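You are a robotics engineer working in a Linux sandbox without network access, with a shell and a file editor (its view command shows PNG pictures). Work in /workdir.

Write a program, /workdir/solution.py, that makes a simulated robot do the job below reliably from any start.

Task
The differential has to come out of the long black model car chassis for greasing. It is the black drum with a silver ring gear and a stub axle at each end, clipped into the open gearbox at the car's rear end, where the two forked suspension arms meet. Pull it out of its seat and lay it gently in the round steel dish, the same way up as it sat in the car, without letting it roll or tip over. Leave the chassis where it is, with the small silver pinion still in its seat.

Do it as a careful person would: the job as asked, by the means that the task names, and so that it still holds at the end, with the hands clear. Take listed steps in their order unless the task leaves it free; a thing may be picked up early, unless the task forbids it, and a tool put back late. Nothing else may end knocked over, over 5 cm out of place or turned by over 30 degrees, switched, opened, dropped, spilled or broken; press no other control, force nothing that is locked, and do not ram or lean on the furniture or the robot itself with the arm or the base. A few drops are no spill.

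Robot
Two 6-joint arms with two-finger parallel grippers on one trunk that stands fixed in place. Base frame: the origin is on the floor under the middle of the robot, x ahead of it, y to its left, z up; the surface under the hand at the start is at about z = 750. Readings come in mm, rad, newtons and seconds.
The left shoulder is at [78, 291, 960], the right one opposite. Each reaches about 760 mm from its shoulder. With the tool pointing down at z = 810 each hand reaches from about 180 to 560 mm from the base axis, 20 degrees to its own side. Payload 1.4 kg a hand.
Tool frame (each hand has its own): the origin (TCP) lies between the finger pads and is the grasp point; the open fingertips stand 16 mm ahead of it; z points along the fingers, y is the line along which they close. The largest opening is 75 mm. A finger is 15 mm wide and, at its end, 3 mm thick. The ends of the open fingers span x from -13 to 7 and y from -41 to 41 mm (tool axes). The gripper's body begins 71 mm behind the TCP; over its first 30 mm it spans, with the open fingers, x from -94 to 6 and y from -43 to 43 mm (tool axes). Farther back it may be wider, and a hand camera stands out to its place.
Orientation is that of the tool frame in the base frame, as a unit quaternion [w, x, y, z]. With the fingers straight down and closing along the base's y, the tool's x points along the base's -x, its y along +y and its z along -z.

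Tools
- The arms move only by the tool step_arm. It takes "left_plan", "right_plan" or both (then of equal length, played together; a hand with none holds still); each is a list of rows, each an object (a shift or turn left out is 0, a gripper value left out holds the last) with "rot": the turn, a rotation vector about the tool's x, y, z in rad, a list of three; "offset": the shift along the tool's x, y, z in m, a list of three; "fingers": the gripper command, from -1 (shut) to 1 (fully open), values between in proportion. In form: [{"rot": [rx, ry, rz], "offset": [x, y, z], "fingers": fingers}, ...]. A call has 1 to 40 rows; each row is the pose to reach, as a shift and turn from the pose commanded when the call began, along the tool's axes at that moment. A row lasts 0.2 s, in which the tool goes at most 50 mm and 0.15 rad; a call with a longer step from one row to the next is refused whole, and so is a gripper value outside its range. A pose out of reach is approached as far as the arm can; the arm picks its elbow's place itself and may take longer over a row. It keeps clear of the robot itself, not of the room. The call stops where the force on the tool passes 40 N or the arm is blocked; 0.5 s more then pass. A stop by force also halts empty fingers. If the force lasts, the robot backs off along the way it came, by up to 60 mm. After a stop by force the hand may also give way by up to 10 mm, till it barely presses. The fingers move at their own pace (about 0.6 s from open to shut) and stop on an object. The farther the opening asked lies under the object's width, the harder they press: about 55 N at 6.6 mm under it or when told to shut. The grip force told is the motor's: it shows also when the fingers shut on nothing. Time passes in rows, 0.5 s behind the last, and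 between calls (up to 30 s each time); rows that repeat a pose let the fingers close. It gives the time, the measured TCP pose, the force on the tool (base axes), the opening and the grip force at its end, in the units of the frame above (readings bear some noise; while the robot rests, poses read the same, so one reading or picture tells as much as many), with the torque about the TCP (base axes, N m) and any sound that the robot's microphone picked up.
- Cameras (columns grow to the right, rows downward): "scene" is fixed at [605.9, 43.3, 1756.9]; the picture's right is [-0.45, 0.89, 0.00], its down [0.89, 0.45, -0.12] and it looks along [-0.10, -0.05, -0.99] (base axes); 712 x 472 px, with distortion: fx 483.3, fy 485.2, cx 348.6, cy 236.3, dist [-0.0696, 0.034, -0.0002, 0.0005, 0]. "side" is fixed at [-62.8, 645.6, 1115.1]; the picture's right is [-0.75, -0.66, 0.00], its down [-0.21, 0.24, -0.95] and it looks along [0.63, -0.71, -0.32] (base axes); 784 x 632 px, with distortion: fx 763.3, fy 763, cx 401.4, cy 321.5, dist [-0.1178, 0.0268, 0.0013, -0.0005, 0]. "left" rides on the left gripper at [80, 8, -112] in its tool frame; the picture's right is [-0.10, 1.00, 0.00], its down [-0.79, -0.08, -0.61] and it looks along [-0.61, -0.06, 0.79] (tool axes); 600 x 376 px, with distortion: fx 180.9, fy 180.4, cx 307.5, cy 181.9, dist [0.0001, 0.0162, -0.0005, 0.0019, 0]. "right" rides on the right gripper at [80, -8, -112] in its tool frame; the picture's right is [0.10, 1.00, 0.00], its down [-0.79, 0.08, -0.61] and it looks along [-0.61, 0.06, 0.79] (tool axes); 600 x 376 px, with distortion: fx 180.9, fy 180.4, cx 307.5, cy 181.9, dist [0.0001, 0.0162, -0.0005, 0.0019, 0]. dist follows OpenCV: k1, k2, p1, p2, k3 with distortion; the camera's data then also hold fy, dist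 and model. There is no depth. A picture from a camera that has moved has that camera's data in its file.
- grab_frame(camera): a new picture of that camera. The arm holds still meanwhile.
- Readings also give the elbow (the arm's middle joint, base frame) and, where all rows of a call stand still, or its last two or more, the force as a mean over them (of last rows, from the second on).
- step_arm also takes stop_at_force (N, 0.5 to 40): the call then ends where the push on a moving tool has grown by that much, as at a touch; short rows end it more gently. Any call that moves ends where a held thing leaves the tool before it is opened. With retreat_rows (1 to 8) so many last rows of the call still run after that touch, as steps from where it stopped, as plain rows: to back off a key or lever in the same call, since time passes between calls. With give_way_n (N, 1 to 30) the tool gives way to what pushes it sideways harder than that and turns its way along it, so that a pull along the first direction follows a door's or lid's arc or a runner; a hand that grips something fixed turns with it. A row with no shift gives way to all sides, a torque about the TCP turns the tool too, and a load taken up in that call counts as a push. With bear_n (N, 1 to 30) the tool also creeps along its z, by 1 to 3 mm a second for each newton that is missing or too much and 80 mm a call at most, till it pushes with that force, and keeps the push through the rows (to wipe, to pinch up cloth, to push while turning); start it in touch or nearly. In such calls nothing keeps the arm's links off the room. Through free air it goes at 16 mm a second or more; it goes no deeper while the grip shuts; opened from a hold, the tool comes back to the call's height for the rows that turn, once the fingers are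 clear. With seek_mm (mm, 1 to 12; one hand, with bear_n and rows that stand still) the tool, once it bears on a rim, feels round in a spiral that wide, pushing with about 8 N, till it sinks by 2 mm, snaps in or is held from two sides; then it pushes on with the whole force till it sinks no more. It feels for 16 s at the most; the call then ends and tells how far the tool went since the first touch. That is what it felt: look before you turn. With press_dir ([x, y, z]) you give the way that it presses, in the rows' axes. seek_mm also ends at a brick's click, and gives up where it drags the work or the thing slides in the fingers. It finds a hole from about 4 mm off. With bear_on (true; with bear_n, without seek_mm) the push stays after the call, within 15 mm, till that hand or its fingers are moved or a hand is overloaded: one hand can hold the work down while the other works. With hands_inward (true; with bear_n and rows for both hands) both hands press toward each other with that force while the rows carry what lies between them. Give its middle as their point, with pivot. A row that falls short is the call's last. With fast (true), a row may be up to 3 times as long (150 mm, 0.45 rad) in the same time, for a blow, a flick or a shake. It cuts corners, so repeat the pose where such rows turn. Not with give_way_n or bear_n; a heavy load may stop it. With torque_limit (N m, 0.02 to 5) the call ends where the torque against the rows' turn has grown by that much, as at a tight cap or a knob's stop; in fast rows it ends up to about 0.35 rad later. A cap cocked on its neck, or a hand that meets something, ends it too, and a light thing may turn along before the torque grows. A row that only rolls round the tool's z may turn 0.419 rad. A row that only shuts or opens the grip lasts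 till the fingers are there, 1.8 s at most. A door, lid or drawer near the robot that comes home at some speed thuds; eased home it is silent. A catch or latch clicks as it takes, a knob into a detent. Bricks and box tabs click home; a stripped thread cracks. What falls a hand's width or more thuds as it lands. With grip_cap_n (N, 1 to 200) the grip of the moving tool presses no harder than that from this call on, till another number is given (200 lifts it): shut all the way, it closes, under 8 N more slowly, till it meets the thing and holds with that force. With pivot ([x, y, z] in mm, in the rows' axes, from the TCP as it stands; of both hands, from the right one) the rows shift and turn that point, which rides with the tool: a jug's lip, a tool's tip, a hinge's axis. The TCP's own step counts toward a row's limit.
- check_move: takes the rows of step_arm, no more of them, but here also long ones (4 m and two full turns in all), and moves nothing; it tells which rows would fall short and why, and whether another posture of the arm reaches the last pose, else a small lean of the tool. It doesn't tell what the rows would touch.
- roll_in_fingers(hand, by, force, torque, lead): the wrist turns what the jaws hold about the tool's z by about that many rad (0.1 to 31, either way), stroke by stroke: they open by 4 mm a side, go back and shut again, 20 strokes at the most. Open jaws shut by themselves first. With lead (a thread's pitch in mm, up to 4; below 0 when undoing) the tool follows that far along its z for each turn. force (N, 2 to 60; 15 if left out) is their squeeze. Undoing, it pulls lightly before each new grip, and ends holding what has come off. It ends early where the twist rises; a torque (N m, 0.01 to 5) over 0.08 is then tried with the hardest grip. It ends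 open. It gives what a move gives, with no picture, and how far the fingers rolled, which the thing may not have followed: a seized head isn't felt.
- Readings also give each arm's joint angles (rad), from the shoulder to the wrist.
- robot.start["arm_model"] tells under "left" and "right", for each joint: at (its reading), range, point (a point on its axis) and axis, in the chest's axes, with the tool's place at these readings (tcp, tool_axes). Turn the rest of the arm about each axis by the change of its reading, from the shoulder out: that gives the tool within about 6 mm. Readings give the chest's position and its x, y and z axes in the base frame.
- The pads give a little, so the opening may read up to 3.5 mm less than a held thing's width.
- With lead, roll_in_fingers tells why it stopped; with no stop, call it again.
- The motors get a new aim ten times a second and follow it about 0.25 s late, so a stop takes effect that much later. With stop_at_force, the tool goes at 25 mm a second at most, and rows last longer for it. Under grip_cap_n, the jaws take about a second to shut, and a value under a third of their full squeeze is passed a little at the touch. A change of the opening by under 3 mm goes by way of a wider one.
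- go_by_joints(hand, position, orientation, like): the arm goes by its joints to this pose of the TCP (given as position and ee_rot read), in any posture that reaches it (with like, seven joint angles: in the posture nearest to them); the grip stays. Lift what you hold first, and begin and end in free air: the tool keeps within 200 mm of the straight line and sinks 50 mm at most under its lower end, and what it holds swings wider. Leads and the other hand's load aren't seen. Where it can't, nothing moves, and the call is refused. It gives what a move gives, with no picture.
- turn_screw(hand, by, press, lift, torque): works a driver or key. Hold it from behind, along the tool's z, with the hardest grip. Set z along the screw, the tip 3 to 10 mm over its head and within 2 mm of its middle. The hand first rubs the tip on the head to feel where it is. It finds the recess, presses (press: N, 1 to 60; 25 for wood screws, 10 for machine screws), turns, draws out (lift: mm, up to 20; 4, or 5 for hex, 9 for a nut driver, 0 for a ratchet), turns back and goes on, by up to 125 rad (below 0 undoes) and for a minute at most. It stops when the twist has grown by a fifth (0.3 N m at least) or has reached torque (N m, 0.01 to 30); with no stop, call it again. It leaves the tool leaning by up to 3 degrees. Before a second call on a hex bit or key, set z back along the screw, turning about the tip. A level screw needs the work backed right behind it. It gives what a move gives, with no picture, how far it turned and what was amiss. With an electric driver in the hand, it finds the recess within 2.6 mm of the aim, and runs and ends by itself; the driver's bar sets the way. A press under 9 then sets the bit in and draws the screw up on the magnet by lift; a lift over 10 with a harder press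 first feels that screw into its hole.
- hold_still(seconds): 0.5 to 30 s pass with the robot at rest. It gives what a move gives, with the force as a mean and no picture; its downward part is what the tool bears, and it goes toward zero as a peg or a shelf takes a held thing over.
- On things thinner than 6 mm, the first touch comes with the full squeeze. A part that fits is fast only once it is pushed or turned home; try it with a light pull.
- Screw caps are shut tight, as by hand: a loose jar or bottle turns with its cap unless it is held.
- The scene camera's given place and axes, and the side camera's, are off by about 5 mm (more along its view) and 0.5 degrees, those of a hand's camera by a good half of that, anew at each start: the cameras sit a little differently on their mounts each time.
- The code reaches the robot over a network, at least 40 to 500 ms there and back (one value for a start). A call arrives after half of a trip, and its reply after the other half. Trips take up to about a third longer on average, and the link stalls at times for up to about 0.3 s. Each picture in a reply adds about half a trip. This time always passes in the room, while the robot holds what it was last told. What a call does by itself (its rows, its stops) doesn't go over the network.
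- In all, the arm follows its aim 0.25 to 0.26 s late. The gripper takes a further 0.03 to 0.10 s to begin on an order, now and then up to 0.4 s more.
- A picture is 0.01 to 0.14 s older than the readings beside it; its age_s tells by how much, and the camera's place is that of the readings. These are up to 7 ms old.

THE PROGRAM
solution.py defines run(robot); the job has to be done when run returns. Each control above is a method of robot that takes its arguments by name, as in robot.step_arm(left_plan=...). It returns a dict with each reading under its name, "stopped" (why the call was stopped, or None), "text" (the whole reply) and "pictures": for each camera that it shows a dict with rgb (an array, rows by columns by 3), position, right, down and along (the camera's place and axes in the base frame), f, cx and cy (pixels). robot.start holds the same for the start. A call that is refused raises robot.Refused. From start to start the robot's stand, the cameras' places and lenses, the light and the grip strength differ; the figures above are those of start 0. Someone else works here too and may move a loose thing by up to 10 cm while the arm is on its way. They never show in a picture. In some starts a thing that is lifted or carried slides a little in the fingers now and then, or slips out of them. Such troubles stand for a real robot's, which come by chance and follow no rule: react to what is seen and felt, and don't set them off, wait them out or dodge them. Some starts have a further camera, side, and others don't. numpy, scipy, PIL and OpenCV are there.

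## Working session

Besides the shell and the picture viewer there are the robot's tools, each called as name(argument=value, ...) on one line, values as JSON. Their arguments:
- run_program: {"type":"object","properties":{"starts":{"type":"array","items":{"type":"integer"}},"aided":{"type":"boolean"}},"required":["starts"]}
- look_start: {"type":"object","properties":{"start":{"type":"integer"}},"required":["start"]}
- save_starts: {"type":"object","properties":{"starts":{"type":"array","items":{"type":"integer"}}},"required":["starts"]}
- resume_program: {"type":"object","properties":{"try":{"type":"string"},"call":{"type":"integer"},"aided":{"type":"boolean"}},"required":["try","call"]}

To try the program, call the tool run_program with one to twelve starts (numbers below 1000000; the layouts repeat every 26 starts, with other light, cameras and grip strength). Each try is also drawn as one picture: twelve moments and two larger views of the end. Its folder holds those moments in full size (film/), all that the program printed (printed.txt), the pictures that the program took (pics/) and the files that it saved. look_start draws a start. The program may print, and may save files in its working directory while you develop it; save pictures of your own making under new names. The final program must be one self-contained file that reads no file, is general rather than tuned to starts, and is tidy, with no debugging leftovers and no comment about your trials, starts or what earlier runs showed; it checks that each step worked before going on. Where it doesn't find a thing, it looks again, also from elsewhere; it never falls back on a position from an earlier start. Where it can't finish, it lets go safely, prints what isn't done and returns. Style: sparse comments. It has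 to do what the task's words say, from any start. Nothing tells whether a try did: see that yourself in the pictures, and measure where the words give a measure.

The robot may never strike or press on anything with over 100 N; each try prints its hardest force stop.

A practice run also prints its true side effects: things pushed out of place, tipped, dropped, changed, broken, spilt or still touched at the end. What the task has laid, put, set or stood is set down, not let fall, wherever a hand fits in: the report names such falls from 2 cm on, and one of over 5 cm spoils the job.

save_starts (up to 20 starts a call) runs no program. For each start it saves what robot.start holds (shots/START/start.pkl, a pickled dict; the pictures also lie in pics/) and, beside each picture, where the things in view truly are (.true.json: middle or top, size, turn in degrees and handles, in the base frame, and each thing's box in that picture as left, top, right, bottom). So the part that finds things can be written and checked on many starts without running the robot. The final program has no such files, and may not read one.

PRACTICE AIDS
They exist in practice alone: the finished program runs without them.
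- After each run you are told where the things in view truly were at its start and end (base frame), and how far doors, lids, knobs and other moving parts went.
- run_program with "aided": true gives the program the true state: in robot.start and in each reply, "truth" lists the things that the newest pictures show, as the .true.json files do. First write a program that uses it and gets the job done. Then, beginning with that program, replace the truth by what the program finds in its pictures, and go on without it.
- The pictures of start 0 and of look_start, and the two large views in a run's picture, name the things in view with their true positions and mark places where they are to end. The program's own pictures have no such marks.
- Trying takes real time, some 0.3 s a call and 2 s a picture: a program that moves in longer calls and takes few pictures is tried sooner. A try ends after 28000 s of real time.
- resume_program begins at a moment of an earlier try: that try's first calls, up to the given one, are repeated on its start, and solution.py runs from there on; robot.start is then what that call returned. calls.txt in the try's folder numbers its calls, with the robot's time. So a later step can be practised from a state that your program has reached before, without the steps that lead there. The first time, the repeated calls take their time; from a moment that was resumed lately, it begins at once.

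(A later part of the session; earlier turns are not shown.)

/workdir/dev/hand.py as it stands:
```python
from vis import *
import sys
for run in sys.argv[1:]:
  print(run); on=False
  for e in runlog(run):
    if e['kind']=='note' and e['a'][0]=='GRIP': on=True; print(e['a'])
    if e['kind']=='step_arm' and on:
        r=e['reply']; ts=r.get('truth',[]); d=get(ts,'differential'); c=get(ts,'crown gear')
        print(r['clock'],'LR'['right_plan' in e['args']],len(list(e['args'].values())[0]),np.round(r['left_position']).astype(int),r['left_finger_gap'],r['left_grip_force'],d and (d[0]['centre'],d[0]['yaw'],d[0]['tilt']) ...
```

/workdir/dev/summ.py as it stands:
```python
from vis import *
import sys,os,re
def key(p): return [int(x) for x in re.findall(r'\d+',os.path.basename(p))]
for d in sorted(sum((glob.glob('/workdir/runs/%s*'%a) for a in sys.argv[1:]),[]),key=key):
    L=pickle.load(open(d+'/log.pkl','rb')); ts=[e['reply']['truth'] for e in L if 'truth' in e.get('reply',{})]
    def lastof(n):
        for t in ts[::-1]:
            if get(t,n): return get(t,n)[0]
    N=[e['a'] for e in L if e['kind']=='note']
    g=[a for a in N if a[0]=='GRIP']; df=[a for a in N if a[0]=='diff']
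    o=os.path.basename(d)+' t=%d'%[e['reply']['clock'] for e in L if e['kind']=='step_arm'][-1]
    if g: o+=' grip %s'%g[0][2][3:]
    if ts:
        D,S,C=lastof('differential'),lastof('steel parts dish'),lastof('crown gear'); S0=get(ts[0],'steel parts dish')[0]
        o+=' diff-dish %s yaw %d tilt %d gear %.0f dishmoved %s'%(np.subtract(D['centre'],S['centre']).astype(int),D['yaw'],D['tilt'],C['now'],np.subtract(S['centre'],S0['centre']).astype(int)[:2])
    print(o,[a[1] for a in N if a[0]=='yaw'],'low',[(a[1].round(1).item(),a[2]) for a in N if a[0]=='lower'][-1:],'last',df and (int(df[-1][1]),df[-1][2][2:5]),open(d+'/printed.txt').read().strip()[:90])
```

run_program(starts=[7,12,13,14,15,16,17,18,19,20], aided=true)

```text
start 7: the program ran to its end; ended at 104 s after 74 calls; force stops 0; side effects: none; picture: runs/016_start7/film.png
truly, at the start (base frame, mm): model car chassis middle [592.0, 20.0, 766.0], turned -90.0 degrees; steel parts dish middle [280.0, 200.0, 760.0], turned -90.0 degrees; left suspension arm middle [403.0, 67.0, 777.0], turned to -0.0 degrees (shut 0.0, open 22.0); crown gear middle [406.0, 25.0, 782.0], turned to -0.0 degrees (shut 0.0, open 360.0); differential middle [406.0, 22.0, 782.0], turned -90.0 degrees; steel washer middle [298.0, 222.0, 755.0], turned -90.0 degrees; steel washer middle [277.0, 226.0, 755.0], turned -50.0 degrees; pinion shaft middle [431.0, 21.0, 782.0], turned to -0.0 degrees (shut 0.0, open 360.0); pinion in its bearings middle [432.0, 21.0, 782.0], turned -90.0 degrees; right suspension arm middle [402.0, -29.0, 779.0], turned to -0.0 degrees (shut 0.0, open 22.0); 2 mm black hex key middle [550.0, 125.0, 751.0], turned -102.0 degrees; small screwdriver middle [486.0, 364.0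, 758.0], turned 7.0 degrees; drive shaft middle [478.0, -340.0, 753.0], turned -94.0 degrees; drive shaft middle [500.0, -340.0, 753.0], turned -84.0 degrees; white cap middle [560.0, 311.0, 758.0], turned 39.0 degrees; thread lock tube middle [579.0, 288.0, 756.0], turned 39.0 degrees
truly, at the end (base frame, mm): model car chassis middle [592.0, 20.0, 766.0], turned -90.0 degrees; steel parts dish middle [280.0, 200.0, 760.0], turned -90.0 degrees; steel washer middle [277.0, 226.0, 755.0], turned -50.0 degrees; steel washer middle [298.0, 222.0, 755.0], turned -90.0 degrees; crown gear middle [283.0, 199.0, 769.0], turned to 0.3 degrees (shut 0.0, open 360.0); differential middle [281.0, 198.0, 768.0], turned -149.0 degrees; small screwdriver middle [486.0, 364.0, 758.0], turned 7.0 degrees; 3 mm silver hex key middle [462.0, 409.0, 751.0], turned -10.0 degrees; right suspension arm middle [402.0, -29.0, 779.0], turned to -0.0 degrees (shut 0.0, open 22.0); drive shaft middle [478.0, -340.0, 753.0], turned -94.0 degrees; hub carrier middle [418.0, -414.0, 766.0], turned -70.0 degrees; drive shaft middle [500.0, -340.0, 753.0], turned -84.0 degrees; pinion shaft middle [431.0, 21.0, 782.0], turned to 0.2 degrees (shut 0.0, open 360.0); pinion in its bearings middle [432.0, 21.0, 782.0], turned -90.0 degrees; white cap middle [560.0, 311.0, 758.0], turned 39.0 degrees; art brush middle [515.0, 480.0, 755.0], turned 2.0 degrees
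truly, parts that move: left suspension arm turns from 0 (shut) to 22 (open) degrees: -0 at the start, -0 to -0 on the way, -0 at the end; crown gear turns from 0 (shut) to 360 (open) degrees: -0 at the start, -0 to 5.2 on the way, 0.3 at the end; pinion shaft turns from 0 (shut) to 360 (open) degrees: -0 at the start, -0 to 0.3 on the way, 0.2 at the end; right suspension arm turns from 0 (shut) to 22 (open) degrees: -0 at the start, -0 to -0 on the way, -0 at the end; parts scale tare button slides from 0 (shut) to 2 (open) mm: -0 at the start, -0 to -0 on the way, -0 at the end

start 12: the program ran to its end; ended at 84 s after 64 calls; force stops 0; side effects: none; picture: runs/016_start12/film.png
truly, at the start (base frame, mm): model car chassis middle [592.0, 20.0, 766.0], turned -90.0 degrees; steel parts dish middle [280.0, 200.0, 760.0], turned -90.0 degrees; right suspension arm middle [402.0, -29.0, 779.0], turned to -0.0 degrees (shut 0.0, open 22.0); differential middle [406.0, 22.0, 782.0], turned -90.0 degrees; crown gear middle [406.0, 25.0, 782.0], turned to -0.0 degrees (shut 0.0, open 360.0); pinion shaft middle [431.0, 21.0, 782.0], turned to -0.0 degrees (shut 0.0, open 360.0); pinion in its bearings middle [432.0, 21.0, 782.0], turned -90.0 degrees; left suspension arm middle [403.0, 67.0, 777.0], turned to -0.0 degrees (shut 0.0, open 22.0); steel washer middle [277.0, 226.0, 755.0], turned -50.0 degrees; steel washer middle [298.0, 222.0, 755.0], turned -90.0 degrees; drive shaft middle [478.0, -340.0, 753.0], turned -94.0 degrees; drive shaft middle [500.0, -340.0, 753.0], turned -84.0 degrees; wheel nut middle [415.0, -415.0, 780.0], turned -70.0 degrees; hub carrier middle [418.0, -414.0, 766.0], turned -70.0 degrees; model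 rear wing middle [590.0, -350.0, 781.0], turned -6.0 degrees; wheel nut middle [415.0, -460.0, 780.0], turned -120.0 degrees
truly, at the end (base frame, mm): model car chassis middle [591.0, 21.0, 766.0], turned -90.0 degrees; steel parts dish middle [280.0, 200.0, 760.0], turned -90.0 degrees; steel washer middle [277.0, 226.0, 755.0], turned -50.0 degrees; steel washer middle [298.0, 222.0, 755.0], turned -90.0 degrees; small screwdriver middle [486.0, 364.0, 758.0], turned 7.0 degrees; 3 mm silver hex key middle [462.0, 409.0, 751.0], turned -10.0 degrees; right suspension arm middle [401.0, -29.0, 779.0], turned to -0.0 degrees (shut 0.0, open 22.0); crown gear middle [306.0, 105.0, 765.0], turned to 5.4 degrees (shut 0.0, open 360.0); differential middle [304.0, 102.0, 764.0], turned -129.0 degrees; drive shaft middle [478.0, -340.0, 753.0], turned -94.0 degrees; hub carrier middle [418.0, -414.0, 766.0], turned -70.0 degrees; pinion shaft middle [430.0, 21.0, 782.0], turned to 8.1 degrees (shut 0.0, open 360.0); pinion in its bearings middle [431.0, 21.0, 782.0], turned -90.0 degrees; drive shaft middle [500.0, -340.0, 753.0], turned -84.0 degrees; white cap middle [560.0, 311.0, 758.0], turned 39.0 degrees; art brush middle [515.0, 480.0, 755.0], turned 2.0 degrees
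truly, parts that move: right suspension arm turns from 0 (shut) to 22 (open) degrees: -0 at the start, -0 to -0 on the way, -0 at the end; crown gear turns from 0 (shut) to 360 (open) degrees: -0 at the start, -0.6 to 5.4 on the way, 5.4 at the end; pinion shaft turns from 0 (shut) to 360 (open) degrees: -0 at the start, -0 to 8.1 on the way, 8.1 at the end; left suspension arm turns from 0 (shut) to 22 (open) degrees: -0 at the start, -0 to -0 on the way, -0 at the end; parts scale tare button slides from 0 (shut) to 2 (open) mm: -0 at the start, -0 to -0 on the way, -0 at the end
Not done: the left arm stopped: stopped in row 21 (left hand): the held thing left the tool; the commanded pose is now the measured one

start 13: the program ran to its end; ended at 85 s after 71 calls; force stops 0; side effects: none; picture: runs/016_start13/film.png
truly, at the start (base frame, mm): model car chassis middle [642.0, 20.0, 766.0], turned -90.0 degrees; steel parts dish middle [330.0, 200.0, 760.0], turned -90.0 degrees; right suspension arm middle [452.0, -29.0, 779.0], turned to -0.0 degrees (shut 0.0, open 22.0); steel washer middle [327.0, 226.0, 755.0], turned -50.0 degrees; steel washer middle [348.0, 222.0, 755.0], turned -90.0 degrees; left suspension arm middle [453.0, 67.0, 777.0], turned to -0.0 degrees (shut 0.0, open 22.0); differential middle [456.0, 22.0, 782.0], turned -90.0 degrees; crown gear middle [456.0, 25.0, 782.0], turned to -0.0 degrees (shut 0.0, open 360.0); pinion shaft middle [481.0, 21.0, 782.0], turned to -0.0 degrees (shut 0.0, open 360.0); pinion in its bearings middle [482.0, 21.0, 782.0], turned -90.0 degrees; drive shaft middle [528.0, -340.0, 753.0], turned -94.0 degrees; drive shaft middle [550.0, -340.0, 753.0], turned -84.0 degrees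; wheel nut middle [465.0, -415.0, 780.0], turned -70.0 degrees; hub carrier middle [468.0, -414.0, 766.0], turned -70.0 degrees; wheel nut middle [465.0, -460.0, 780.0], turned -120.0 degrees; 2 mm black hex key middle [600.0, 125.0, 751.0], turned -102.0 degrees
truly, at the end (base frame, mm): model car chassis middle [641.0, 20.0, 766.0], turned -90.0 degrees; steel parts dish middle [330.0, 200.0, 760.0], turned -90.0 degrees; steel washer middle [327.0, 226.0, 755.0], turned -50.0 degrees; steel washer middle [348.0, 222.0, 755.0], turned -90.0 degrees; crown gear middle [335.0, 202.0, 769.0], turned to 3.7 degrees (shut 0.0, open 360.0); differential middle [335.0, 199.0, 768.0], turned -90.0 degrees; small screwdriver middle [536.0, 364.0, 758.0], turned 7.0 degrees; 3 mm silver hex key middle [512.0, 409.0, 751.0], turned -10.0 degrees; right suspension arm middle [451.0, -30.0, 779.0], turned to -0.0 degrees (shut 0.0, open 22.0); wheel nut middle [465.0, -415.0, 780.0], turned -70.0 degrees; hub carrier middle [468.0, -414.0, 766.0], turned -70.0 degrees; drive shaft middle [528.0, -340.0, 753.0], turned -94.0 degrees; pinion shaft middle [481.0, 20.0, 782.0], turned to 2.5 degrees (shut 0.0, open 360.0); pinion in its bearings middle [481.0, 20.0, 782.0], turned -90.0 degrees; left suspension arm middle [452.0, 66.0, 777.0], turned to -0.0 degrees (shut 0.0, open 22.0); drive shaft middle [550.0, -340.0, 753.0], turned -84.0 degrees
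truly, parts that move: right suspension arm turns from 0 (shut) to 22 (open) degrees: -0 at the start, -0 to -0 on the way, -0 at the end; left suspension arm turns from 0 (shut) to 22 (open) degrees: -0 at the start, -0 to -0 on the way, -0 at the end; crown gear turns from 0 (shut) to 360 (open) degrees: -0 at the start, -1.4 to 5.4 on the way, 3.7 at the end; pinion shaft turns from 0 (shut) to 360 (open) degrees: -0 at the start, -0.2 to 2.5 on the way, 2.5 at the end; parts scale tare button slides from 0 (shut) to 2 (open) mm: -0 at the start, -0 to -0 on the way, -0 at the end

start 14: the program ran to its end; ended at 9 s after 7 calls; force stops 0; side effects: none; picture: runs/016_start14/film.png
truly, at the start (base frame, mm): model car chassis middle [592.0, 20.0, 766.0], turned -90.0 degrees; steel parts dish middle [280.0, 200.0, 760.0], turned -90.0 degrees; steel washer middle [298.0, 222.0, 755.0], turned -90.0 degrees; steel washer middle [277.0, 226.0, 755.0], turned -50.0 degrees; left suspension arm middle [403.0, 67.0, 777.0], turned to -0.0 degrees (shut 0.0, open 22.0); right suspension arm middle [402.0, -29.0, 779.0], turned to -0.0 degrees (shut 0.0, open 22.0); crown gear middle [406.0, 25.0, 782.0], turned to -0.0 degrees (shut 0.0, open 360.0); differential middle [406.0, 22.0, 782.0], turned -90.0 degrees; pinion shaft middle [431.0, 21.0, 782.0], turned to -0.0 degrees (shut 0.0, open 360.0); pinion in its bearings middle [432.0, 21.0, 782.0], turned -90.0 degrees; small screwdriver middle [486.0, 364.0, 758.0], turned 7.0 degrees; 2 mm black hex key middle [550.0, 125.0, 751.0], turned -102.0 degrees; 3 mm silver hex key middle [462.0, 409.0, 751.0], turned -10.0 degrees; white cap middle [560.0, 311.0, 758.0], turned 39.0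 degrees; thread lock tube middle [579.0, 288.0, 756.0], turned 39.0 degrees; drive shaft middle [478.0, -340.0, 753.0], turned -94.0 degrees
truly, at the end (base frame, mm): model car chassis middle [592.0, 20.0, 766.0], turned -90.0 degrees; steel parts dish middle [280.0, 200.0, 760.0], turned -90.0 degrees; right suspension arm middle [402.0, -29.0, 779.0], turned to -0.0 degrees (shut 0.0, open 22.0); differential middle [406.0, 22.0, 782.0], turned -90.0 degrees; crown gear middle [406.0, 25.0, 782.0], turned to -0.0 degrees (shut 0.0, open 360.0); pinion shaft middle [431.0, 21.0, 782.0], turned to -0.0 degrees (shut 0.0, open 360.0); pinion in its bearings middle [432.0, 21.0, 782.0], turned -90.0 degrees; left suspension arm middle [403.0, 67.0, 777.0], turned to -0.0 degrees (shut 0.0, open 22.0); steel washer middle [277.0, 226.0, 755.0], turned -50.0 degrees; steel washer middle [298.0, 222.0, 755.0], turned -90.0 degrees; small screwdriver middle [486.0, 364.0, 758.0], turned 7.0 degrees; 3 mm silver hex key middle [462.0, 409.0, 751.0], turned -10.0 degrees; 2 mm black hex key middle [550.0, 125.0, 751.0], turned -102.0 degrees; white cap middle [560.0, 311.0, 758.0], turned 39.0 degrees; art brush middle [515.0, 480.0, 755.0], turned 2.0 degrees; art brush middle [500.0, 508.0, 755.0], turned -1.0 degrees
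truly, parts that move: left suspension arm turns from 0 (shut) to 22 (open) degrees: -0 at the start, -0 to -0 on the way, -0 at the end; right suspension arm turns from 0 (shut) to 22 (open) degrees: -0 at the start, -0 to -0 on the way, -0 at the end; crown gear turns from 0 (shut) to 360 (open) degrees: -0 at the start, -0 to -0 on the way, -0 at the end; pinion shaft turns from 0 (shut) to 360 (open) degrees: -0 at the start, -0 to -0 on the way, -0 at the end; parts scale tare button slides from 0 (shut) to 2 (open) mm: -0 at the start, -0 to -0 on the way, -0 at the end
Not done: the right camera does not find the chassis

start 15: the program ran to its end; ended at 115 s after 77 calls; force stops 0; side effects: none; picture: runs/016_start15/film.png
truly, at the start (base frame, mm): model car chassis middle [642.0, 20.0, 766.0], turned -90.0 degrees; steel parts dish middle [330.0, 200.0, 760.0], turned -90.0 degrees; right suspension arm middle [452.0, -29.0, 779.0], turned to -0.0 degrees (shut 0.0, open 22.0); steel washer middle [327.0, 226.0, 755.0], turned -50.0 degrees; steel washer middle [348.0, 222.0, 755.0], turned -90.0 degrees; differential middle [456.0, 22.0, 782.0], turned -90.0 degrees; crown gear middle [456.0, 25.0, 782.0], turned to -0.0 degrees (shut 0.0, open 360.0); pinion shaft middle [481.0, 21.0, 782.0], turned to -0.0 degrees (shut 0.0, open 360.0); pinion in its bearings middle [482.0, 21.0, 782.0], turned -90.0 degrees; left suspension arm middle [453.0, 67.0, 777.0], turned to -0.0 degrees (shut 0.0, open 22.0); drive shaft middle [528.0, -340.0, 753.0], turned -94.0 degrees; wheel nut middle [465.0, -415.0, 780.0], turned -70.0 degrees; drive shaft middle [550.0, -340.0, 753.0], turned -84.0 degrees; hub carrier middle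 [468.0, -414.0, 766.0], turned -70.0 degrees; hub carrier middle [467.0, -462.0, 766.0], turned -120.0 degrees; small screwdriver middle [536.0, 364.0, 758.0], turned 7.0 degrees
truly, at the end (base frame, mm): model car chassis middle [641.0, 19.0, 766.0], turned -90.0 degrees; steel parts dish middle [330.0, 200.0, 760.0], turned -90.0 degrees; steel washer middle [327.0, 226.0, 755.0], turned -50.0 degrees; crown gear middle [332.0, 204.0, 769.0], turned to 0.7 degrees (shut 0.0, open 360.0); differential middle [332.0, 201.0, 768.0], turned -90.0 degrees; small screwdriver middle [536.0, 364.0, 758.0], turned 7.0 degrees; 3 mm silver hex key middle [512.0, 409.0, 751.0], turned -10.0 degrees; right suspension arm middle [451.0, -30.0, 779.0], turned to -0.0 degrees (shut 0.0, open 22.0); wheel nut middle [465.0, -415.0, 780.0], turned -70.0 degrees; pinion shaft middle [481.0, 20.0, 782.0], turned to 0.4 degrees (shut 0.0, open 360.0); pinion in its bearings middle [482.0, 20.0, 782.0], turned -90.0 degrees; hub carrier middle [468.0, -414.0, 766.0], turned -70.0 degrees; drive shaft middle [528.0, -340.0, 753.0], turned -94.0 degrees; left suspension arm middle [452.0, 66.0, 777.0], turned to -0.0 degrees (shut 0.0, open 22.0); drive shaft middle [550.0, -340.0, 753.0], turned -84.0 degrees; white cap middle [610.0, 311.0, 758.0], turned 39.0 degrees
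truly, parts that move: right suspension arm turns from 0 (shut) to 22 (open) degrees: -0 at the start, -0 to -0 on the way, -0 at the end; crown gear turns from 0 (shut) to 360 (open) degrees: -0 at the start, -0 to 4.4 on the way, 0.7 at the end; pinion shaft turns from 0 (shut) to 360 (open) degrees: -0 at the start, -0 to 0.4 on the way, 0.4 at the end; left suspension arm turns from 0 (shut) to 22 (open) degrees: -0 at the start, -0 to -0 on the way, -0 at the end; parts scale tare button slides from 0 (shut) to 2 (open) mm: -0 at the start, -0 to -0 on the way, -0 at the end

start 16: the program ran to its end; ended at 101 s after 75 calls; force stops 0; side effects: none; picture: runs/016_start16/film.png
truly, at the start (base frame, mm): model car chassis middle [592.0, 20.0, 766.0], turned -90.0 degrees; steel parts dish middle [280.0, 200.0, 760.0], turned -90.0 degrees; right suspension arm middle [402.0, -29.0, 779.0], turned to -0.0 degrees (shut 0.0, open 22.0); differential middle [406.0, 22.0, 782.0], turned -90.0 degrees; crown gear middle [406.0, 25.0, 782.0], turned to -0.0 degrees (shut 0.0, open 360.0); pinion shaft middle [431.0, 21.0, 782.0], turned to -0.0 degrees (shut 0.0, open 360.0); pinion in its bearings middle [432.0, 21.0, 782.0], turned -90.0 degrees; left suspension arm middle [403.0, 67.0, 777.0], turned to -0.0 degrees (shut 0.0, open 22.0); steel washer middle [298.0, 222.0, 755.0], turned -90.0 degrees; steel washer middle [277.0, 226.0, 755.0], turned -50.0 degrees; drive shaft middle [478.0, -340.0, 753.0], turned -94.0 degrees; drive shaft middle [500.0, -340.0, 753.0], turned -84.0 degrees; 2 mm black hex key middle [550.0, 125.0, 751.0], turned -102.0 degrees; wheel nut middle [415.0, -415.0, 780.0], turned -70.0 degrees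; small screwdriver middle [486.0, 364.0, 758.0], turned 7.0 degrees; hub carrier middle [418.0, -414.0, 766.0], turned -70.0 degrees
truly, at the end (base frame, mm): model car chassis middle [592.0, 20.0, 766.0], turned -90.0 degrees; steel parts dish middle [280.0, 200.0, 760.0], turned -90.0 degrees; steel washer middle [277.0, 226.0, 755.0], turned -50.0 degrees; steel washer middle [298.0, 222.0, 755.0], turned -90.0 degrees; crown gear middle [285.0, 199.0, 769.0], turned to 5.5 degrees (shut 0.0, open 360.0); differential middle [282.0, 198.0, 768.0], turned -150.0 degrees; small screwdriver middle [486.0, 364.0, 758.0], turned 7.0 degrees; 3 mm silver hex key middle [462.0, 409.0, 751.0], turned -10.0 degrees; right suspension arm middle [401.0, -29.0, 779.0], turned to -0.0 degrees (shut 0.0, open 22.0); drive shaft middle [478.0, -340.0, 753.0], turned -94.0 degrees; hub carrier middle [418.0, -414.0, 766.0], turned -70.0 degrees; pinion shaft middle [431.0, 21.0, 782.0], turned to -0.2 degrees (shut 0.0, open 360.0); pinion in its bearings middle [432.0, 21.0, 782.0], turned -90.0 degrees; drive shaft middle [500.0, -340.0, 753.0], turned -84.0 degrees; white cap middle [560.0, 311.0, 758.0], turned 39.0 degrees; art brush middle [515.0, 480.0, 755.0], turned 2.0 degrees
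truly, parts that move: right suspension arm turns from 0 (shut) to 22 (open) degrees: -0 at the start, -0 to -0 on the way, -0 at the end; crown gear turns from 0 (shut) to 360 (open) degrees: -0 at the start, -0.6 to 5.5 on the way, 5.5 at the end; pinion shaft turns from 0 (shut) to 360 (open) degrees: -0 at the start, -0.2 to -0 on the way, -0.2 at the end; left suspension arm turns from 0 (shut) to 22 (open) degrees: -0 at the start, -0 to -0 on the way, -0 at the end; parts scale tare button slides from 0 (shut) to 2 (open) mm: -0 at the start, -0 to -0 on the way, -0 at the end

start 17: the program ran to its end; ended at 89 s after 77 calls; force stops 0; side effects: none; picture: runs/016_start17/film.png
truly, at the start (base frame, mm): model car chassis middle [642.0, 20.0, 766.0], turned -90.0 degrees; steel parts dish middle [330.0, 200.0, 760.0], turned -90.0 degrees; steel washer middle [327.0, 226.0, 755.0], turned -50.0 degrees; steel washer middle [348.0, 222.0, 755.0], turned -90.0 degrees; left suspension arm middle [453.0, 67.0, 777.0], turned to -0.0 degrees (shut 0.0, open 22.0); crown gear middle [456.0, 25.0, 782.0], turned to -0.0 degrees (shut 0.0, open 360.0); pinion shaft middle [481.0, 21.0, 782.0], turned to -0.0 degrees (shut 0.0, open 360.0); pinion in its bearings middle [482.0, 21.0, 782.0], turned -90.0 degrees; right suspension arm middle [452.0, -29.0, 779.0], turned to -0.0 degrees (shut 0.0, open 22.0); small screwdriver middle [536.0, 364.0, 758.0], turned 7.0 degrees; 3 mm silver hex key middle [512.0, 409.0, 751.0], turned -10.0 degrees; white cap middle [610.0, 311.0, 758.0], turned 39.0 degrees; thread lock tube middle [629.0, 288.0, 756.0], turned 39.0 degrees; wheel nut middle [465.0, -415.0, 780.0], turned -70.0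 degrees; drive shaft middle [528.0, -340.0, 753.0], turned -94.0 degrees
truly, at the end (base frame, mm): model car chassis middle [642.0, 20.0, 766.0], turned -90.0 degrees; steel parts dish middle [331.0, 200.0, 760.0], turned -90.0 degrees; steel washer middle [328.0, 226.0, 755.0], turned -50.0 degrees; crown gear middle [339.0, 203.0, 769.0], turned to -2.4 degrees (shut 0.0, open 360.0); steel washer middle [349.0, 222.0, 755.0], turned -90.0 degrees; differential middle [339.0, 200.0, 768.0], turned -91.0 degrees; small screwdriver middle [536.0, 364.0, 758.0], turned 7.0 degrees; 3 mm silver hex key middle [512.0, 409.0, 751.0], turned -10.0 degrees; right suspension arm middle [451.0, -28.0, 779.0], turned to -0.0 degrees (shut 0.0, open 22.0); wheel nut middle [465.0, -415.0, 780.0], turned -70.0 degrees; hub carrier middle [468.0, -414.0, 766.0], turned -70.0 degrees; drive shaft middle [528.0, -340.0, 753.0], turned -94.0 degrees; pinion shaft middle [481.0, 22.0, 782.0], turned to 0.1 degrees (shut 0.0, open 360.0); pinion in its bearings middle [482.0, 22.0, 782.0], turned -90.0 degrees; left suspension arm middle [453.0, 68.0, 777.0], turned to -0.0 degrees (shut 0.0, open 22.0); drive shaft middle [550.0, -340.0, 753.0], turned -84.0 degrees
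truly, parts that move: left suspension arm turns from 0 (shut) to 22 (open) degrees: -0 at the start, -0 to -0 on the way, -0 at the end; crown gear turns from 0 (shut) to 360 (open) degrees: -0 at the start, -2.8 to 5.1 on the way, -2.4 at the end; pinion shaft turns from 0 (shut) to 360 (open) degrees: -0 at the start, -0 to 0.1 on the way, 0.1 at the end; right suspension arm turns from 0 (shut) to 22 (open) degrees: -0 at the start, -0 to -0 on the way, -0 at the end; parts scale tare button slides from 0 (shut) to 2 (open) mm: -0 at the start, -0 to -0 on the way, -0 at the end

start 18: the program ran to its end; ended at 98 s after 76 calls; force stops 0; side effects: none; picture: runs/016_start18/film.png
truly, at the start (base frame, mm): model car chassis middle [592.0, 20.0, 766.0], turned -90.0 degrees; steel parts dish middle [280.0, 200.0, 760.0], turned -90.0 degrees; right suspension arm middle [402.0, -29.0, 779.0], turned to -0.0 degrees (shut 0.0, open 22.0); differential middle [406.0, 22.0, 782.0], turned -90.0 degrees; crown gear middle [406.0, 25.0, 782.0], turned to -0.0 degrees (shut 0.0, open 360.0); left suspension arm middle [403.0, 67.0, 777.0], turned to -0.0 degrees (shut 0.0, open 22.0); pinion shaft middle [431.0, 21.0, 782.0], turned to -0.0 degrees (shut 0.0, open 360.0); pinion in its bearings middle [432.0, 21.0, 782.0], turned -90.0 degrees; steel washer middle [298.0, 222.0, 755.0], turned -90.0 degrees; steel washer middle [277.0, 226.0, 755.0], turned -50.0 degrees; 2 mm black hex key middle [550.0, 125.0, 751.0], turned -102.0 degrees; drive shaft middle [478.0, -340.0, 753.0], turned -94.0 degrees; small screwdriver middle [486.0, 364.0, 758.0], turned 7.0 degrees; drive shaft middle [500.0, -340.0, 753.0], turned -84.0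 degrees; wheel nut middle [415.0, -415.0, 780.0], turned -70.0 degrees; hub carrier middle [418.0, -414.0, 766.0], turned -70.0 degrees
truly, at the end (base frame, mm): model car chassis middle [592.0, 20.0, 766.0], turned -90.0 degrees; steel parts dish middle [281.0, 200.0, 760.0], turned -90.0 degrees; steel washer middle [280.0, 224.0, 755.0], turned -50.0 degrees; steel washer middle [299.0, 222.0, 755.0], turned -90.0 degrees; crown gear middle [291.0, 200.0, 769.0], turned to 5.5 degrees (shut 0.0, open 360.0); differential middle [289.0, 199.0, 768.0], turned -150.0 degrees; small screwdriver middle [486.0, 364.0, 758.0], turned 7.0 degrees; 3 mm silver hex key middle [462.0, 409.0, 751.0], turned -10.0 degrees; right suspension arm middle [401.0, -28.0, 779.0], turned to -0.0 degrees (shut 0.0, open 22.0); drive shaft middle [478.0, -340.0, 753.0], turned -94.0 degrees; hub carrier middle [418.0, -414.0, 766.0], turned -70.0 degrees; pinion shaft middle [431.0, 21.0, 782.0], turned to 4.9 degrees (shut 0.0, open 360.0); pinion in its bearings middle [432.0, 21.0, 782.0], turned -90.0 degrees; drive shaft middle [500.0, -340.0, 753.0], turned -84.0 degrees; white cap middle [560.0, 311.0, 758.0], turned 39.0 degrees; art brush middle [515.0, 480.0, 755.0], turned 2.0 degrees
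truly, parts that move: right suspension arm turns from 0 (shut) to 22 (open) degrees: -0 at the start, -0 to -0 on the way, -0 at the end; crown gear turns from 0 (shut) to 360 (open) degrees: -0 at the start, -1.5 to 5.5 on the way, 5.5 at the end; left suspension arm turns from 0 (shut) to 22 (open) degrees: -0 at the start, -0 to -0 on the way, -0 at the end; pinion shaft turns from 0 (shut) to 360 (open) degrees: -0 at the start, -0 to 4.9 on the way, 4.9 at the end; parts scale tare button slides from 0 (shut) to 2 (open) mm: -0 at the start, -0 to -0 on the way, -0 at the end

start 19: the program ran to its end; ended at 84 s after 58 calls; force stops 0; side effects: differential tipped; picture: runs/016_start19/film.png
truly, at the start (base frame, mm): model car chassis middle [642.0, 20.0, 766.0], turned -90.0 degrees; steel parts dish middle [330.0, 200.0, 760.0], turned -90.0 degrees; right suspension arm middle [452.0, -28.0, 779.0], turned to -0.0 degrees (shut 0.0, open 22.0); differential middle [456.0, 22.0, 782.0], turned -90.0 degrees; crown gear middle [456.0, 25.0, 782.0], turned to -0.0 degrees (shut 0.0, open 360.0); pinion shaft middle [481.0, 21.0, 782.0], turned to -0.0 degrees (shut 0.0, open 360.0); pinion in its bearings middle [482.0, 21.0, 782.0], turned -90.0 degrees; steel washer middle [327.0, 226.0, 755.0], turned -50.0 degrees; steel washer middle [348.0, 222.0, 755.0], turned -90.0 degrees; left suspension arm middle [453.0, 67.0, 777.0], turned to -0.0 degrees (shut 0.0, open 22.0); drive shaft middle [528.0, -340.0, 753.0], turned -94.0 degrees; wheel nut middle [465.0, -415.0, 780.0], turned -70.0 degrees; drive shaft middle [550.0, -340.0, 753.0], turned -84.0 degrees; small screwdriver middle [535.0, 364.0, 758.0], turned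 7.0 degrees; hub carrier middle [468.0, -414.0, 766.0], turned -70.0 degrees; 2 mm black hex key middle [600.0, 125.0, 751.0], turned -102.0 degrees
truly, at the end (base frame, mm): model car chassis middle [641.0, 20.0, 766.0], turned -90.0 degrees; steel parts dish middle [330.0, 200.0, 760.0], turned -90.0 degrees; steel washer middle [327.0, 226.0, 755.0], turned -50.0 degrees; steel washer middle [348.0, 222.0, 755.0], turned -90.0 degrees; small screwdriver middle [535.0, 364.0, 758.0], turned 7.0 degrees; 3 mm silver hex key middle [512.0, 409.0, 751.0], turned -10.0 degrees; right suspension arm middle [451.0, -29.0, 779.0], turned to -0.0 degrees (shut 0.0, open 22.0); crown gear middle [275.0, 67.0, 765.0], turned to 4.8 degrees (shut 0.0, open 360.0); differential middle [277.0, 66.0, 764.0], turned -19.0 degrees; wheel nut middle [465.0, -415.0, 780.0], turned -70.0 degrees; left suspension arm middle [452.0, 67.0, 777.0], turned to -0.0 degrees (shut 0.0, open 22.0); pinion shaft middle [480.0, 21.0, 782.0], turned to 0.9 degrees (shut 0.0, open 360.0); pinion in its bearings middle [481.0, 21.0, 782.0], turned -90.0 degrees; hub carrier middle [468.0, -414.0, 766.0], turned -70.0 degrees; drive shaft middle [528.0, -340.0, 753.0], turned -94.0 degrees; white cap middle [610.0, 311.0, 758.0], turned 39.0 degrees
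truly, parts that move: right suspension arm turns from 0 (shut) to 22 (open) degrees: -0 at the start, -0 to -0 on the way, -0 at the end; crown gear turns from 0 (shut) to 360 (open) degrees: -0 at the start, -0.4 to 4.8 on the way, 4.8 at the end; pinion shaft turns from 0 (shut) to 360 (open) degrees: -0 at the start, -0.4 to 0.9 on the way, 0.9 at the end; left suspension arm turns from 0 (shut) to 22 (open) degrees: -0 at the start, -0 to -0 on the way, -0 at the end; parts scale tare button slides from 0 (shut) to 2 (open) mm: -0 at the start, -0 to -0 on the way, -0 at the end
Not done: the left arm stopped: stopped in row 18 (left hand): the held thing left the tool; the commanded pose is now the measured one

start 20: the program ran to its end; ended at 100 s after 79 calls; force stops 0; side effects: none; picture: runs/016_start20/film.png
truly, at the start (base frame, mm): model car chassis middle [642.0, 20.0, 766.0], turned -90.0 degrees; steel parts dish middle [330.0, 200.0, 760.0], turned -90.0 degrees; right suspension arm middle [452.0, -29.0, 779.0], turned to -0.0 degrees (shut 0.0, open 22.0); steel washer middle [327.0, 226.0, 755.0], turned -50.0 degrees; steel washer middle [348.0, 222.0, 755.0], turned -90.0 degrees; differential middle [456.0, 22.0, 782.0], turned -90.0 degrees; crown gear middle [456.0, 25.0, 782.0], turned to -0.0 degrees (shut 0.0, open 360.0); left suspension arm middle [453.0, 67.0, 777.0], turned to -0.0 degrees (shut 0.0, open 22.0); pinion shaft middle [481.0, 21.0, 782.0], turned to -0.0 degrees (shut 0.0, open 360.0); pinion in its bearings middle [482.0, 21.0, 782.0], turned -90.0 degrees; small screwdriver middle [536.0, 364.0, 758.0], turned 7.0 degrees; 2 mm black hex key middle [600.0, 125.0, 751.0], turned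 -102.0 degrees; drive shaft middle [528.0, -340.0, 753.0], turned -94.0 degrees; drive shaft middle [550.0, -340.0, 753.0], turned -84.0 degrees; 3 mm silver hex key middle [512.0, 409.0, 751.0], turned -10.0 degrees; hub carrier middle [468.0, -414.0, 766.0], turned -70.0 degrees
truly, at the end (base frame, mm): model car chassis middle [642.0, 19.0, 766.0], turned -90.0 degrees; steel parts dish middle [331.0, 200.0, 760.0], turned -90.0 degrees; steel washer middle [328.0, 226.0, 755.0], turned -50.0 degrees; crown gear middle [335.0, 205.0, 769.0], turned to 3.8 degrees (shut 0.0, open 360.0); differential middle [335.0, 202.0, 768.0], turned -91.0 degrees; steel washer middle [349.0, 222.0, 755.0], turned -90.0 degrees; small screwdriver middle [536.0, 364.0, 758.0], turned 7.0 degrees; 3 mm silver hex key middle [512.0, 409.0, 751.0], turned -10.0 degrees; right suspension arm middle [451.0, -30.0, 779.0], turned to -0.0 degrees (shut 0.0, open 22.0); hub carrier middle [468.0, -414.0, 766.0], turned -70.0 degrees; pinion shaft middle [481.0, 20.0, 782.0], turned to 0.1 degrees (shut 0.0, open 360.0); pinion in its bearings middle [482.0, 20.0, 782.0], turned -90.0 degrees; left suspension arm middle [452.0, 66.0, 777.0], turned to -0.0 degrees (shut 0.0, open 22.0); drive shaft middle [528.0, -340.0, 753.0], turned -94.0 degrees; drive shaft middle [550.0, -340.0, 753.0], turned -84.0 degrees; white cap middle [610.0, 311.0, 758.0], turned 39.0 degrees
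truly, parts that move: right suspension arm turns from 0 (shut) to 22 (open) degrees: -0 at the start, -0 to -0 on the way, -0 at the end; crown gear turns from 0 (shut) to 360 (open) degrees: -0 at the start, -1 to 3.8 on the way, 3.8 at the end; left suspension arm turns from 0 (shut) to 22 (open) degrees: -0 at the start, -0 to -0 on the way, -0 at the end; pinion shaft turns from 0 (shut) to 360 (open) degrees: -0 at the start, -0 to 0.2 on the way, 0.1 at the end; parts scale tare button slides from 0 (shut) to 2 (open) mm: -0 at the start, -0 to -0 on the way, -0 at the end
```

```bash
cd /workdir/dev; python3 summ.py 016; cat ../runs/016_start14/notes.txt; python3 hand.py 016_start12 016_start19 | awk '/^016/{print} {a[NR]=$0} /left the tool/{for(i=NR-2;i<=NR;i++)print a[i]; f=4; next} f>0{print; f--}' | cut -c1-260; grep -h -E "PRESS|again" ../runs/016*/notes.txt; grep -h "car right" ../runs/016*/notes.txt | cut -c1-120
```

```text
016_start7 t=103 grip [-0.2, 1.3, -1.8] diff-dish [ 1 -2  8] yaw -149 tilt 17 gear 0 dishmoved [0 0] [-60] low [(0.9, 2)] last (45, [-0.1, 0.3, -4.0]) 
016_start12 t=83 grip [-0.6, 1.3, 0.4] diff-dish [ 24 -98   4] yaw -129 tilt 18 gear 5 dishmoved [0 0] [-60] low [] last [] Not done: the left arm stopped: stopped in row 21 (left hand): the held thing left the too
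016_start13 t=84 grip [-0.4, 1.2, 0.7] diff-dish [ 5 -1  8] yaw -90 tilt 18 gear 4 dishmoved [0 0] [0] low [(1.8, 2)] last (56, [-0.7, -2.6, -0.2]) 
016_start14 t=8 diff-dish [ 126 -178   22] yaw -90 tilt 0 gear -0 dishmoved [0 0] [] low [] last [] Not done: the right camera does not find the chassis
016_start15 t=114 grip [1.5, 1.4, 1.2] diff-dish [2 1 8] yaw -90 tilt 17 gear 1 dishmoved [0 0] [0] low [(1.9, 2)] last (50, [-1.3, -1.2, -1.7]) 
016_start16 t=100 grip [0.2, 1.2, -1.1] diff-dish [ 2 -2  8] yaw -150 tilt 18 gear 6 dishmoved [0 0] [-60] low [(2.5, 2)] last (46, [-0.1, -2.8, -3.1]) 
016_start17 t=88 grip [0.2, 1.3, -1.5] diff-dish [8 0 8] yaw -91 tilt 17 gear -2 dishmoved [1 0] [0] low [(3.9, 6)] last (67, [-0.3, -0.0, -3.9]) 
016_start18 t=97 grip [-0.5, 1.2, -0.2] diff-dish [ 8 -1  8] yaw -150 tilt 18 gear 6 dishmoved [1 0] [-60] low [(2.3, 6)] last (40, [1.5, -4.3, -3.5]) 
016_start19 t=81 grip [-0.9, 0.9, -1.8] diff-dish [ -53 -134    4] yaw -19 tilt 152 gear 5 dishmoved [0 0] [0] low [] last [] Not done: the left arm stopped: stopped in row 18 (left hand): the held thing left the too
016_start20 t=99 grip [0.0, 1.3, -0.9] diff-dish [4 2 8] yaw -91 tilt 18 gear 4 dishmoved [1 0] [0] low [(3.0, 6)] last (57, [-1.5, -0.4, -1.7]) 
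5.6 cal left 0.99 [-0.1, 0.1, 0.3, -0.0, 3.6, -0.8] 
5.6 cal right 0.99 [-0.1, -0.0, -0.1, -0.0, -2.5, 1.0] 
5.6 found 0.88 0.67 [0.0, 0.0, 0.0, 392.0, 24.0, 782.0] [264. 202. 770.] 
8.7 car right wide 105 [-75.9, 2.9, 114.3] [7.8, -8.1, 3.2, 35.1, -8.8, 1.8] 
016_start12
65.9 L 3 [406  32 827] 61.4 59.5 ([406.0, 20.0, 817.0], -90.0, 5) (5.4, [406.0, 20.0, 829.0]) [] 
68.7 R 10 [406  32 827] 61.4 59.8 ([406.0, 21.0, 817.0], -90.0, 5) (5.4, [406.0, 20.0, 829.0]) [] 
74.7 L 27 [310 165 825] 0.0 46.1 ([304.0, 102.0, 764.0], -129.0, 18) (5.4, [302.0, 100.0, 775.0]) [] stopped in row 21 (left hand): the held thing left the tool; the commanded pose is now the measured one
76.6 L 3 [310 165 860] 74.9 0.1 ([304.0, 102.0, 764.0], -129.0, 18) (5.4, [302.0, 100.0, 775.0]) [] 
81.4 L 18 [292 328 882] 74.9 0.0 ([304.0, 102.0, 764.0], -129.0, 18) (5.4, [302.0, 100.0, 775.0]) [] 
83.0 R 2 [292 328 882] 74.9 0.1 ([304.0, 102.0, 764.0], -129.0, 18) (5.4, [302.0, 100.0, 775.0]) [] 
016_start19
016_start19
66.8 L 2 [450  13 832] 61.5 55.2 ([456.0, 21.0, 816.0], -90.0, 5) (4.8, [455.0, 21.0, 828.0]) [] 
69.4 R 9 [451  13 832] 61.5 55.4 ([456.0, 21.0, 816.0], -90.0, 5) (4.8, [456.0, 21.0, 828.0]) [] 
74.0 L 27 [372 122 832] 0.0 42.9 ([279.0, 70.0, 764.0], -25.0, 135) (4.8, [274.0, 64.0, 755.0]) [] stopped in row 18 (left hand): the held thing left the tool; the commanded pose is now the measured one
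76.0 L 3 [372 123 866] 75.1 0.0 ([277.0, 66.0, 764.0], -19.0, 152) (4.8, [273.0, 63.0, 753.0]) [] 
79.8 L 12 [292 329 880] 75.1 0.0 ([277.0, 66.0, 764.0], -19.0, 152) (4.8, [273.0, 63.0, 753.0]) [] 
81.9 R 2 [292 329 880] 75.1 0.1 ([277.0, 66.0, 764.0], -19.0, 152) (4.8, [273.0, 63.0, 753.0]) [] 
36.9 again 0.75 [0.0, 0.0, 0.0, 4.0, 0.0, 0.0] 
46.9 PRESS [-0.9, 0.2, -0.1, 0.8, 0.4, -5.8] 
27.0 again 0.78 [0.0, 0.0, 0.0, 0.0, 0.0, 0.0] 
34.8 PRESS [-0.1, 0.1, -0.1, -3.1, 0.2, -4.9] 
38.0 again 0.76 [0.0, 0.0, 0.0, 0.0, 0.0, 0.0] 
48.9 PRESS [-0.1, 0.3, -0.4, 1.7, 2.6, -5.4] 
33.4 again 0.75 [0.0, 0.0, 0.0, -4.0, 0.0, 0.0] 
42.9 PRESS [-0.2, 0.4, -0.1, -0.4, -0.5, -5.6] 
28.6 again 0.78 [0.0, 0.0, 0.0, 0.0, 0.0, 0.0] 
36.4 PRESS [-0.2, 0.4, -0.3, 0.6, 0.4, -5.0] 
29.8 again 0.77 [0.0, 0.0, 0.0, 0.0, 0.0, 0.0] 
38.5 PRESS [-0.4, 0.0, -0.4, 1.2, 1.0, -6.1] 
35.0 again 0.79 [0.0, 0.0, 0.0, 0.0, 0.0, 0.0] 
45.3 PRESS [0.2, 0.1, -0.1, -0.4, 0.5, -5.4] 
30.8 again 0.76 [0.0, 0.0, 0.0, 0.0, 0.0, 0.0] 
39.4 PRESS [-0.6, 0.7, -0.2, -0.8, 0.7, -7.8] 
33.4 again 0.78 [0.0, 0.0, 0.0, 0.0, 0.0, 0.0] 
43.3 PRESS [-0.3, 0.3, -0.1, -4.0, -0.8, -5.7] 
10.3 car right wide 272 [-49.0, -27.3, 89.8] [2.9, -0.2, 0.2, -5.0, 8.0, 16.3] 
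12.6 car right near 214 [-50.7, -16.5, 62.4] [0.1, -0.0, 0.0, -0.3, -0.8, -0.5] 
14.6 car right near 171 [-49.0, -10.7, 38.4] [-0.0, -0.1, 0.2, -0.3, -1.3, -0.8] 
40.1 car right near 150 [-60.8, -26.2, 30.2] [-0.3, 0.1, 0.0, -0.7, -1.8, 1.3] 
42.0 car right near 131 [-47.5, -7.5, 20.6] [0.1, -0.1, 0.1, 0.4, -0.4, -0.9] 
46.9 car right near 131 [-46.8, -7.3, 5.9] [0.3, 0.5, -0.1, -3.2, -1.1, -2.9] 
8.9 car right wide 262 [-48.7, -31.3, 88.4] [1.9, -0.3, 0.1, -9.2, 5.7, 14.1] 
10.7 car right near 217 [-45.7, -14.6, 66.8] [0.1, 0.1, -0.0, -1.4, -0.4, 0.1] 
12.3 car right near 170 [-44.8, -9.8, 40.4] [-0.0, -0.1, 0.1, -0.4, -0.8, -0.6] 
29.4 car right near 127 [-58.9, -26.7, 37.9] [-0.2, -0.1, 0.0, -0.7, -1.8, 0.6] 
30.8 car right near 125 [-47.0, -7.1, 20.2] [0.1, 0.2, 0.1, -1.7, 0.1, -0.8] 
34.8 car right near 114 [-50.7, -7.6, 6.6] [-0.3, 0.2, -0.0, 2.3, -1.4, -3.1] 
8.7 car right wide 105 [-75.9, 2.9, 114.3] [7.8, -8.1, 3.2, 35.1, -8.8, 1.8] 
10.9 car right wide 288 [-69.7, -32.2, 114.7] [-4.2, 1.7, 2.6, 5.9, -1.6, -15.9] 
13.7 car right near 213 [-50.5, -16.1, 62.6] [0.1, 0.0, 0.1, 1.2, 1.6, 2.9] 
15.9 car right near 157 [-48.5, -14.1, 36.6] [-0.1, -0.2, -0.1, 1.3, 1.8, 0.1] 
41.6 car right near 133 [-58.7, -34.0, 35.7] [-0.3, 0.1, 0.0, -4.8, 1.6, -1.2] 
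43.9 car right near 135 [-49.8, -8.3, 18.8] [0.2, -0.1, 0.1, 2.2, 0.7, 1.5] 
48.9 car right near 119 [-45.9, -5.0, 6.3] [-0.2, 0.1, 0.1, -1.0, -0.6, -1.2] 
10.0 car right wide 285 [-42.2, -35.3, 100.1] [1.0, 1.2, 0.2, -14.2, 10.0, 4.3] 
12.3 car right near 214 [-50.6, -15.1, 62.4] [0.1, 0.0, -0.1, -0.5, -0.1, 0.2] 
14.0 car right near 177 [-48.1, -10.8, 39.5] [0.0, -0.1, 0.2, 1.5, -0.1, -0.9] 
36.5 car right near 128 [-59.4, -27.0, 36.1] [-0.3, 0.0, -0.2, -0.8, -0.5, -0.1] 
38.4 car right near 133 [-48.2, -10.1, 16.2] [0.1, 0.1, 0.0, 0.2, -0.0, -0.2] 
42.9 car right near 97 [-48.0, -8.4, 6.2] [-0.3, 0.2, 0.1, -0.0, -1.3, -1.8] 
8.7 car right wide 251 [-61.0, -38.6, 86.6] [1.7, -2.7, 1.2, 7.1, 11.3, 23.2] 
10.5 car right near 206 [-48.1, -11.7, 63.7] [-0.0, 0.0, -0.1, -1.9, -0.9, 0.0] 
11.8 car right near 176 [-48.3, -11.0, 36.9] [-0.1, -0.1, 0.1, 0.3, -1.6, -0.9] 
30.8 car right near 129 [-60.8, -31.5, 34.2] [-0.3, -0.0, -0.2, -1.8, 1.2, 2.0] 
32.3 car right near 122 [-45.8, -8.3, 22.9] [0.2, -0.1, 0.0, 0.0, -0.1, -1.9] 
36.4 car right near 120 [-47.0, -7.4, 6.8] [-0.0, 0.4, 0.1, -2.2, -0.3, -2.8] 
9.6 car right wide 261 [-42.9, -37.6, 87.5] [4.5, -0.1, -3.3, -11.4, 13.6, 20.6] 
11.7 car right near 210 [-46.7, -13.6, 63.2] [0.1, 0.1, -0.0, -3.2, -1.8, -0.8] 
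13.3 car right near 177 [-48.0, -9.4, 38.5] [0.1, -0.0, 0.1, 0.7, -2.1, -0.7] 
32.5 car right near 137 [-62.0, -26.9, 33.6] [-0.2, 0.2, -0.1, -0.0, -1.1, 1.7] 
34.2 car right near 139 [-48.4, -8.6, 20.3] [0.0, -0.2, -0.0, -0.0, -0.2, -1.8] 
38.5 car right near 117 [-46.5, -6.7, 5.5] [-0.0, 0.5, 0.0, -1.5, -2.8, -2.1] 
10.7 car right wide 291 [-71.1, -26.9, 106.2] [1.8, 4.5, -2.1, 4.2, -1.2, -9.2] 
13.5 car right near 202 [-51.4, -10.2, 62.9] [0.0, 0.0, -0.4, 2.9, -2.8, 2.5] 
15.6 car right near 176 [-49.6, -11.6, 38.6] [-0.1, -0.2, 0.1, 2.5, -0.2, -0.2] 
38.4 car right near 135 [-61.1, -28.1, 36.0] [-0.3, 0.1, 0.5, -1.2, 0.4, -0.8] 
40.4 car right near 119 [-47.9, -8.3, 19.6] [0.1, -0.2, -0.1, 1.5, -0.1, 0.7] 
45.3 car right near 88 [-48.0, -7.4, 6.2] [-0.3, 0.2, -0.0, -0.7, -1.8, -1.9] 
9.5 car right wide 286 [-51.8, -26.1, 92.1] [1.9, 0.9, -1.0, -8.1, -0.8, 9.2] 
11.5 car right near 225 [-46.2, -12.3, 67.6] [0.1, -0.0, 0.0, -0.5, -0.5, -0.1] 
13.3 car right near 162 [-47.7, -11.0, 38.3] [-0.0, -0.1, 0.1, 1.3, -0.6, -0.6] 
33.5 car right near 132 [-56.1, -27.1, 33.0] [-0.3, 0.2, -0.0, -4.8, -2.2, 1.8] 
35.1 car right near 145 [-47.0, -7.6, 19.8] [0.2, 0.1, 0.1, -1.3, -0.3, -0.1] 
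39.4 car right near 119 [-48.3, -7.0, 4.4] [-0.2, 0.2, 0.1, -1.0, -1.1, -2.5] 
10.3 car right wide 235 [-33.1, -46.2, 76.4] [3.3, -4.8, 0.0, -15.2, 21.1, 35.2] 
12.8 car right near 217 [-46.1, -12.4, 64.2] [0.4, 0.5, -0.4, -4.9, 1.4, 1.4] 
14.7 car right near 163 [-45.5, -12.1, 34.6] [0.0, -0.0, 0.0, -2.0, -2.1, -0.8] 
36.5 car right near 147 [-61.0, -29.1, 30.3] [-0.2, 0.2, -0.0, -2.3, -1.3, 2.8] 
38.4 car right near 141 [-43.4, -7.6, 20.9] [0.3, -0.1, -0.1, -4.2, 0.1, -0.7] 
43.3 car right near 122 [-51.6, -8.6, 6.1] [-0.1, 0.8, 0.2, 1.2, 0.6, -5.2] 
```

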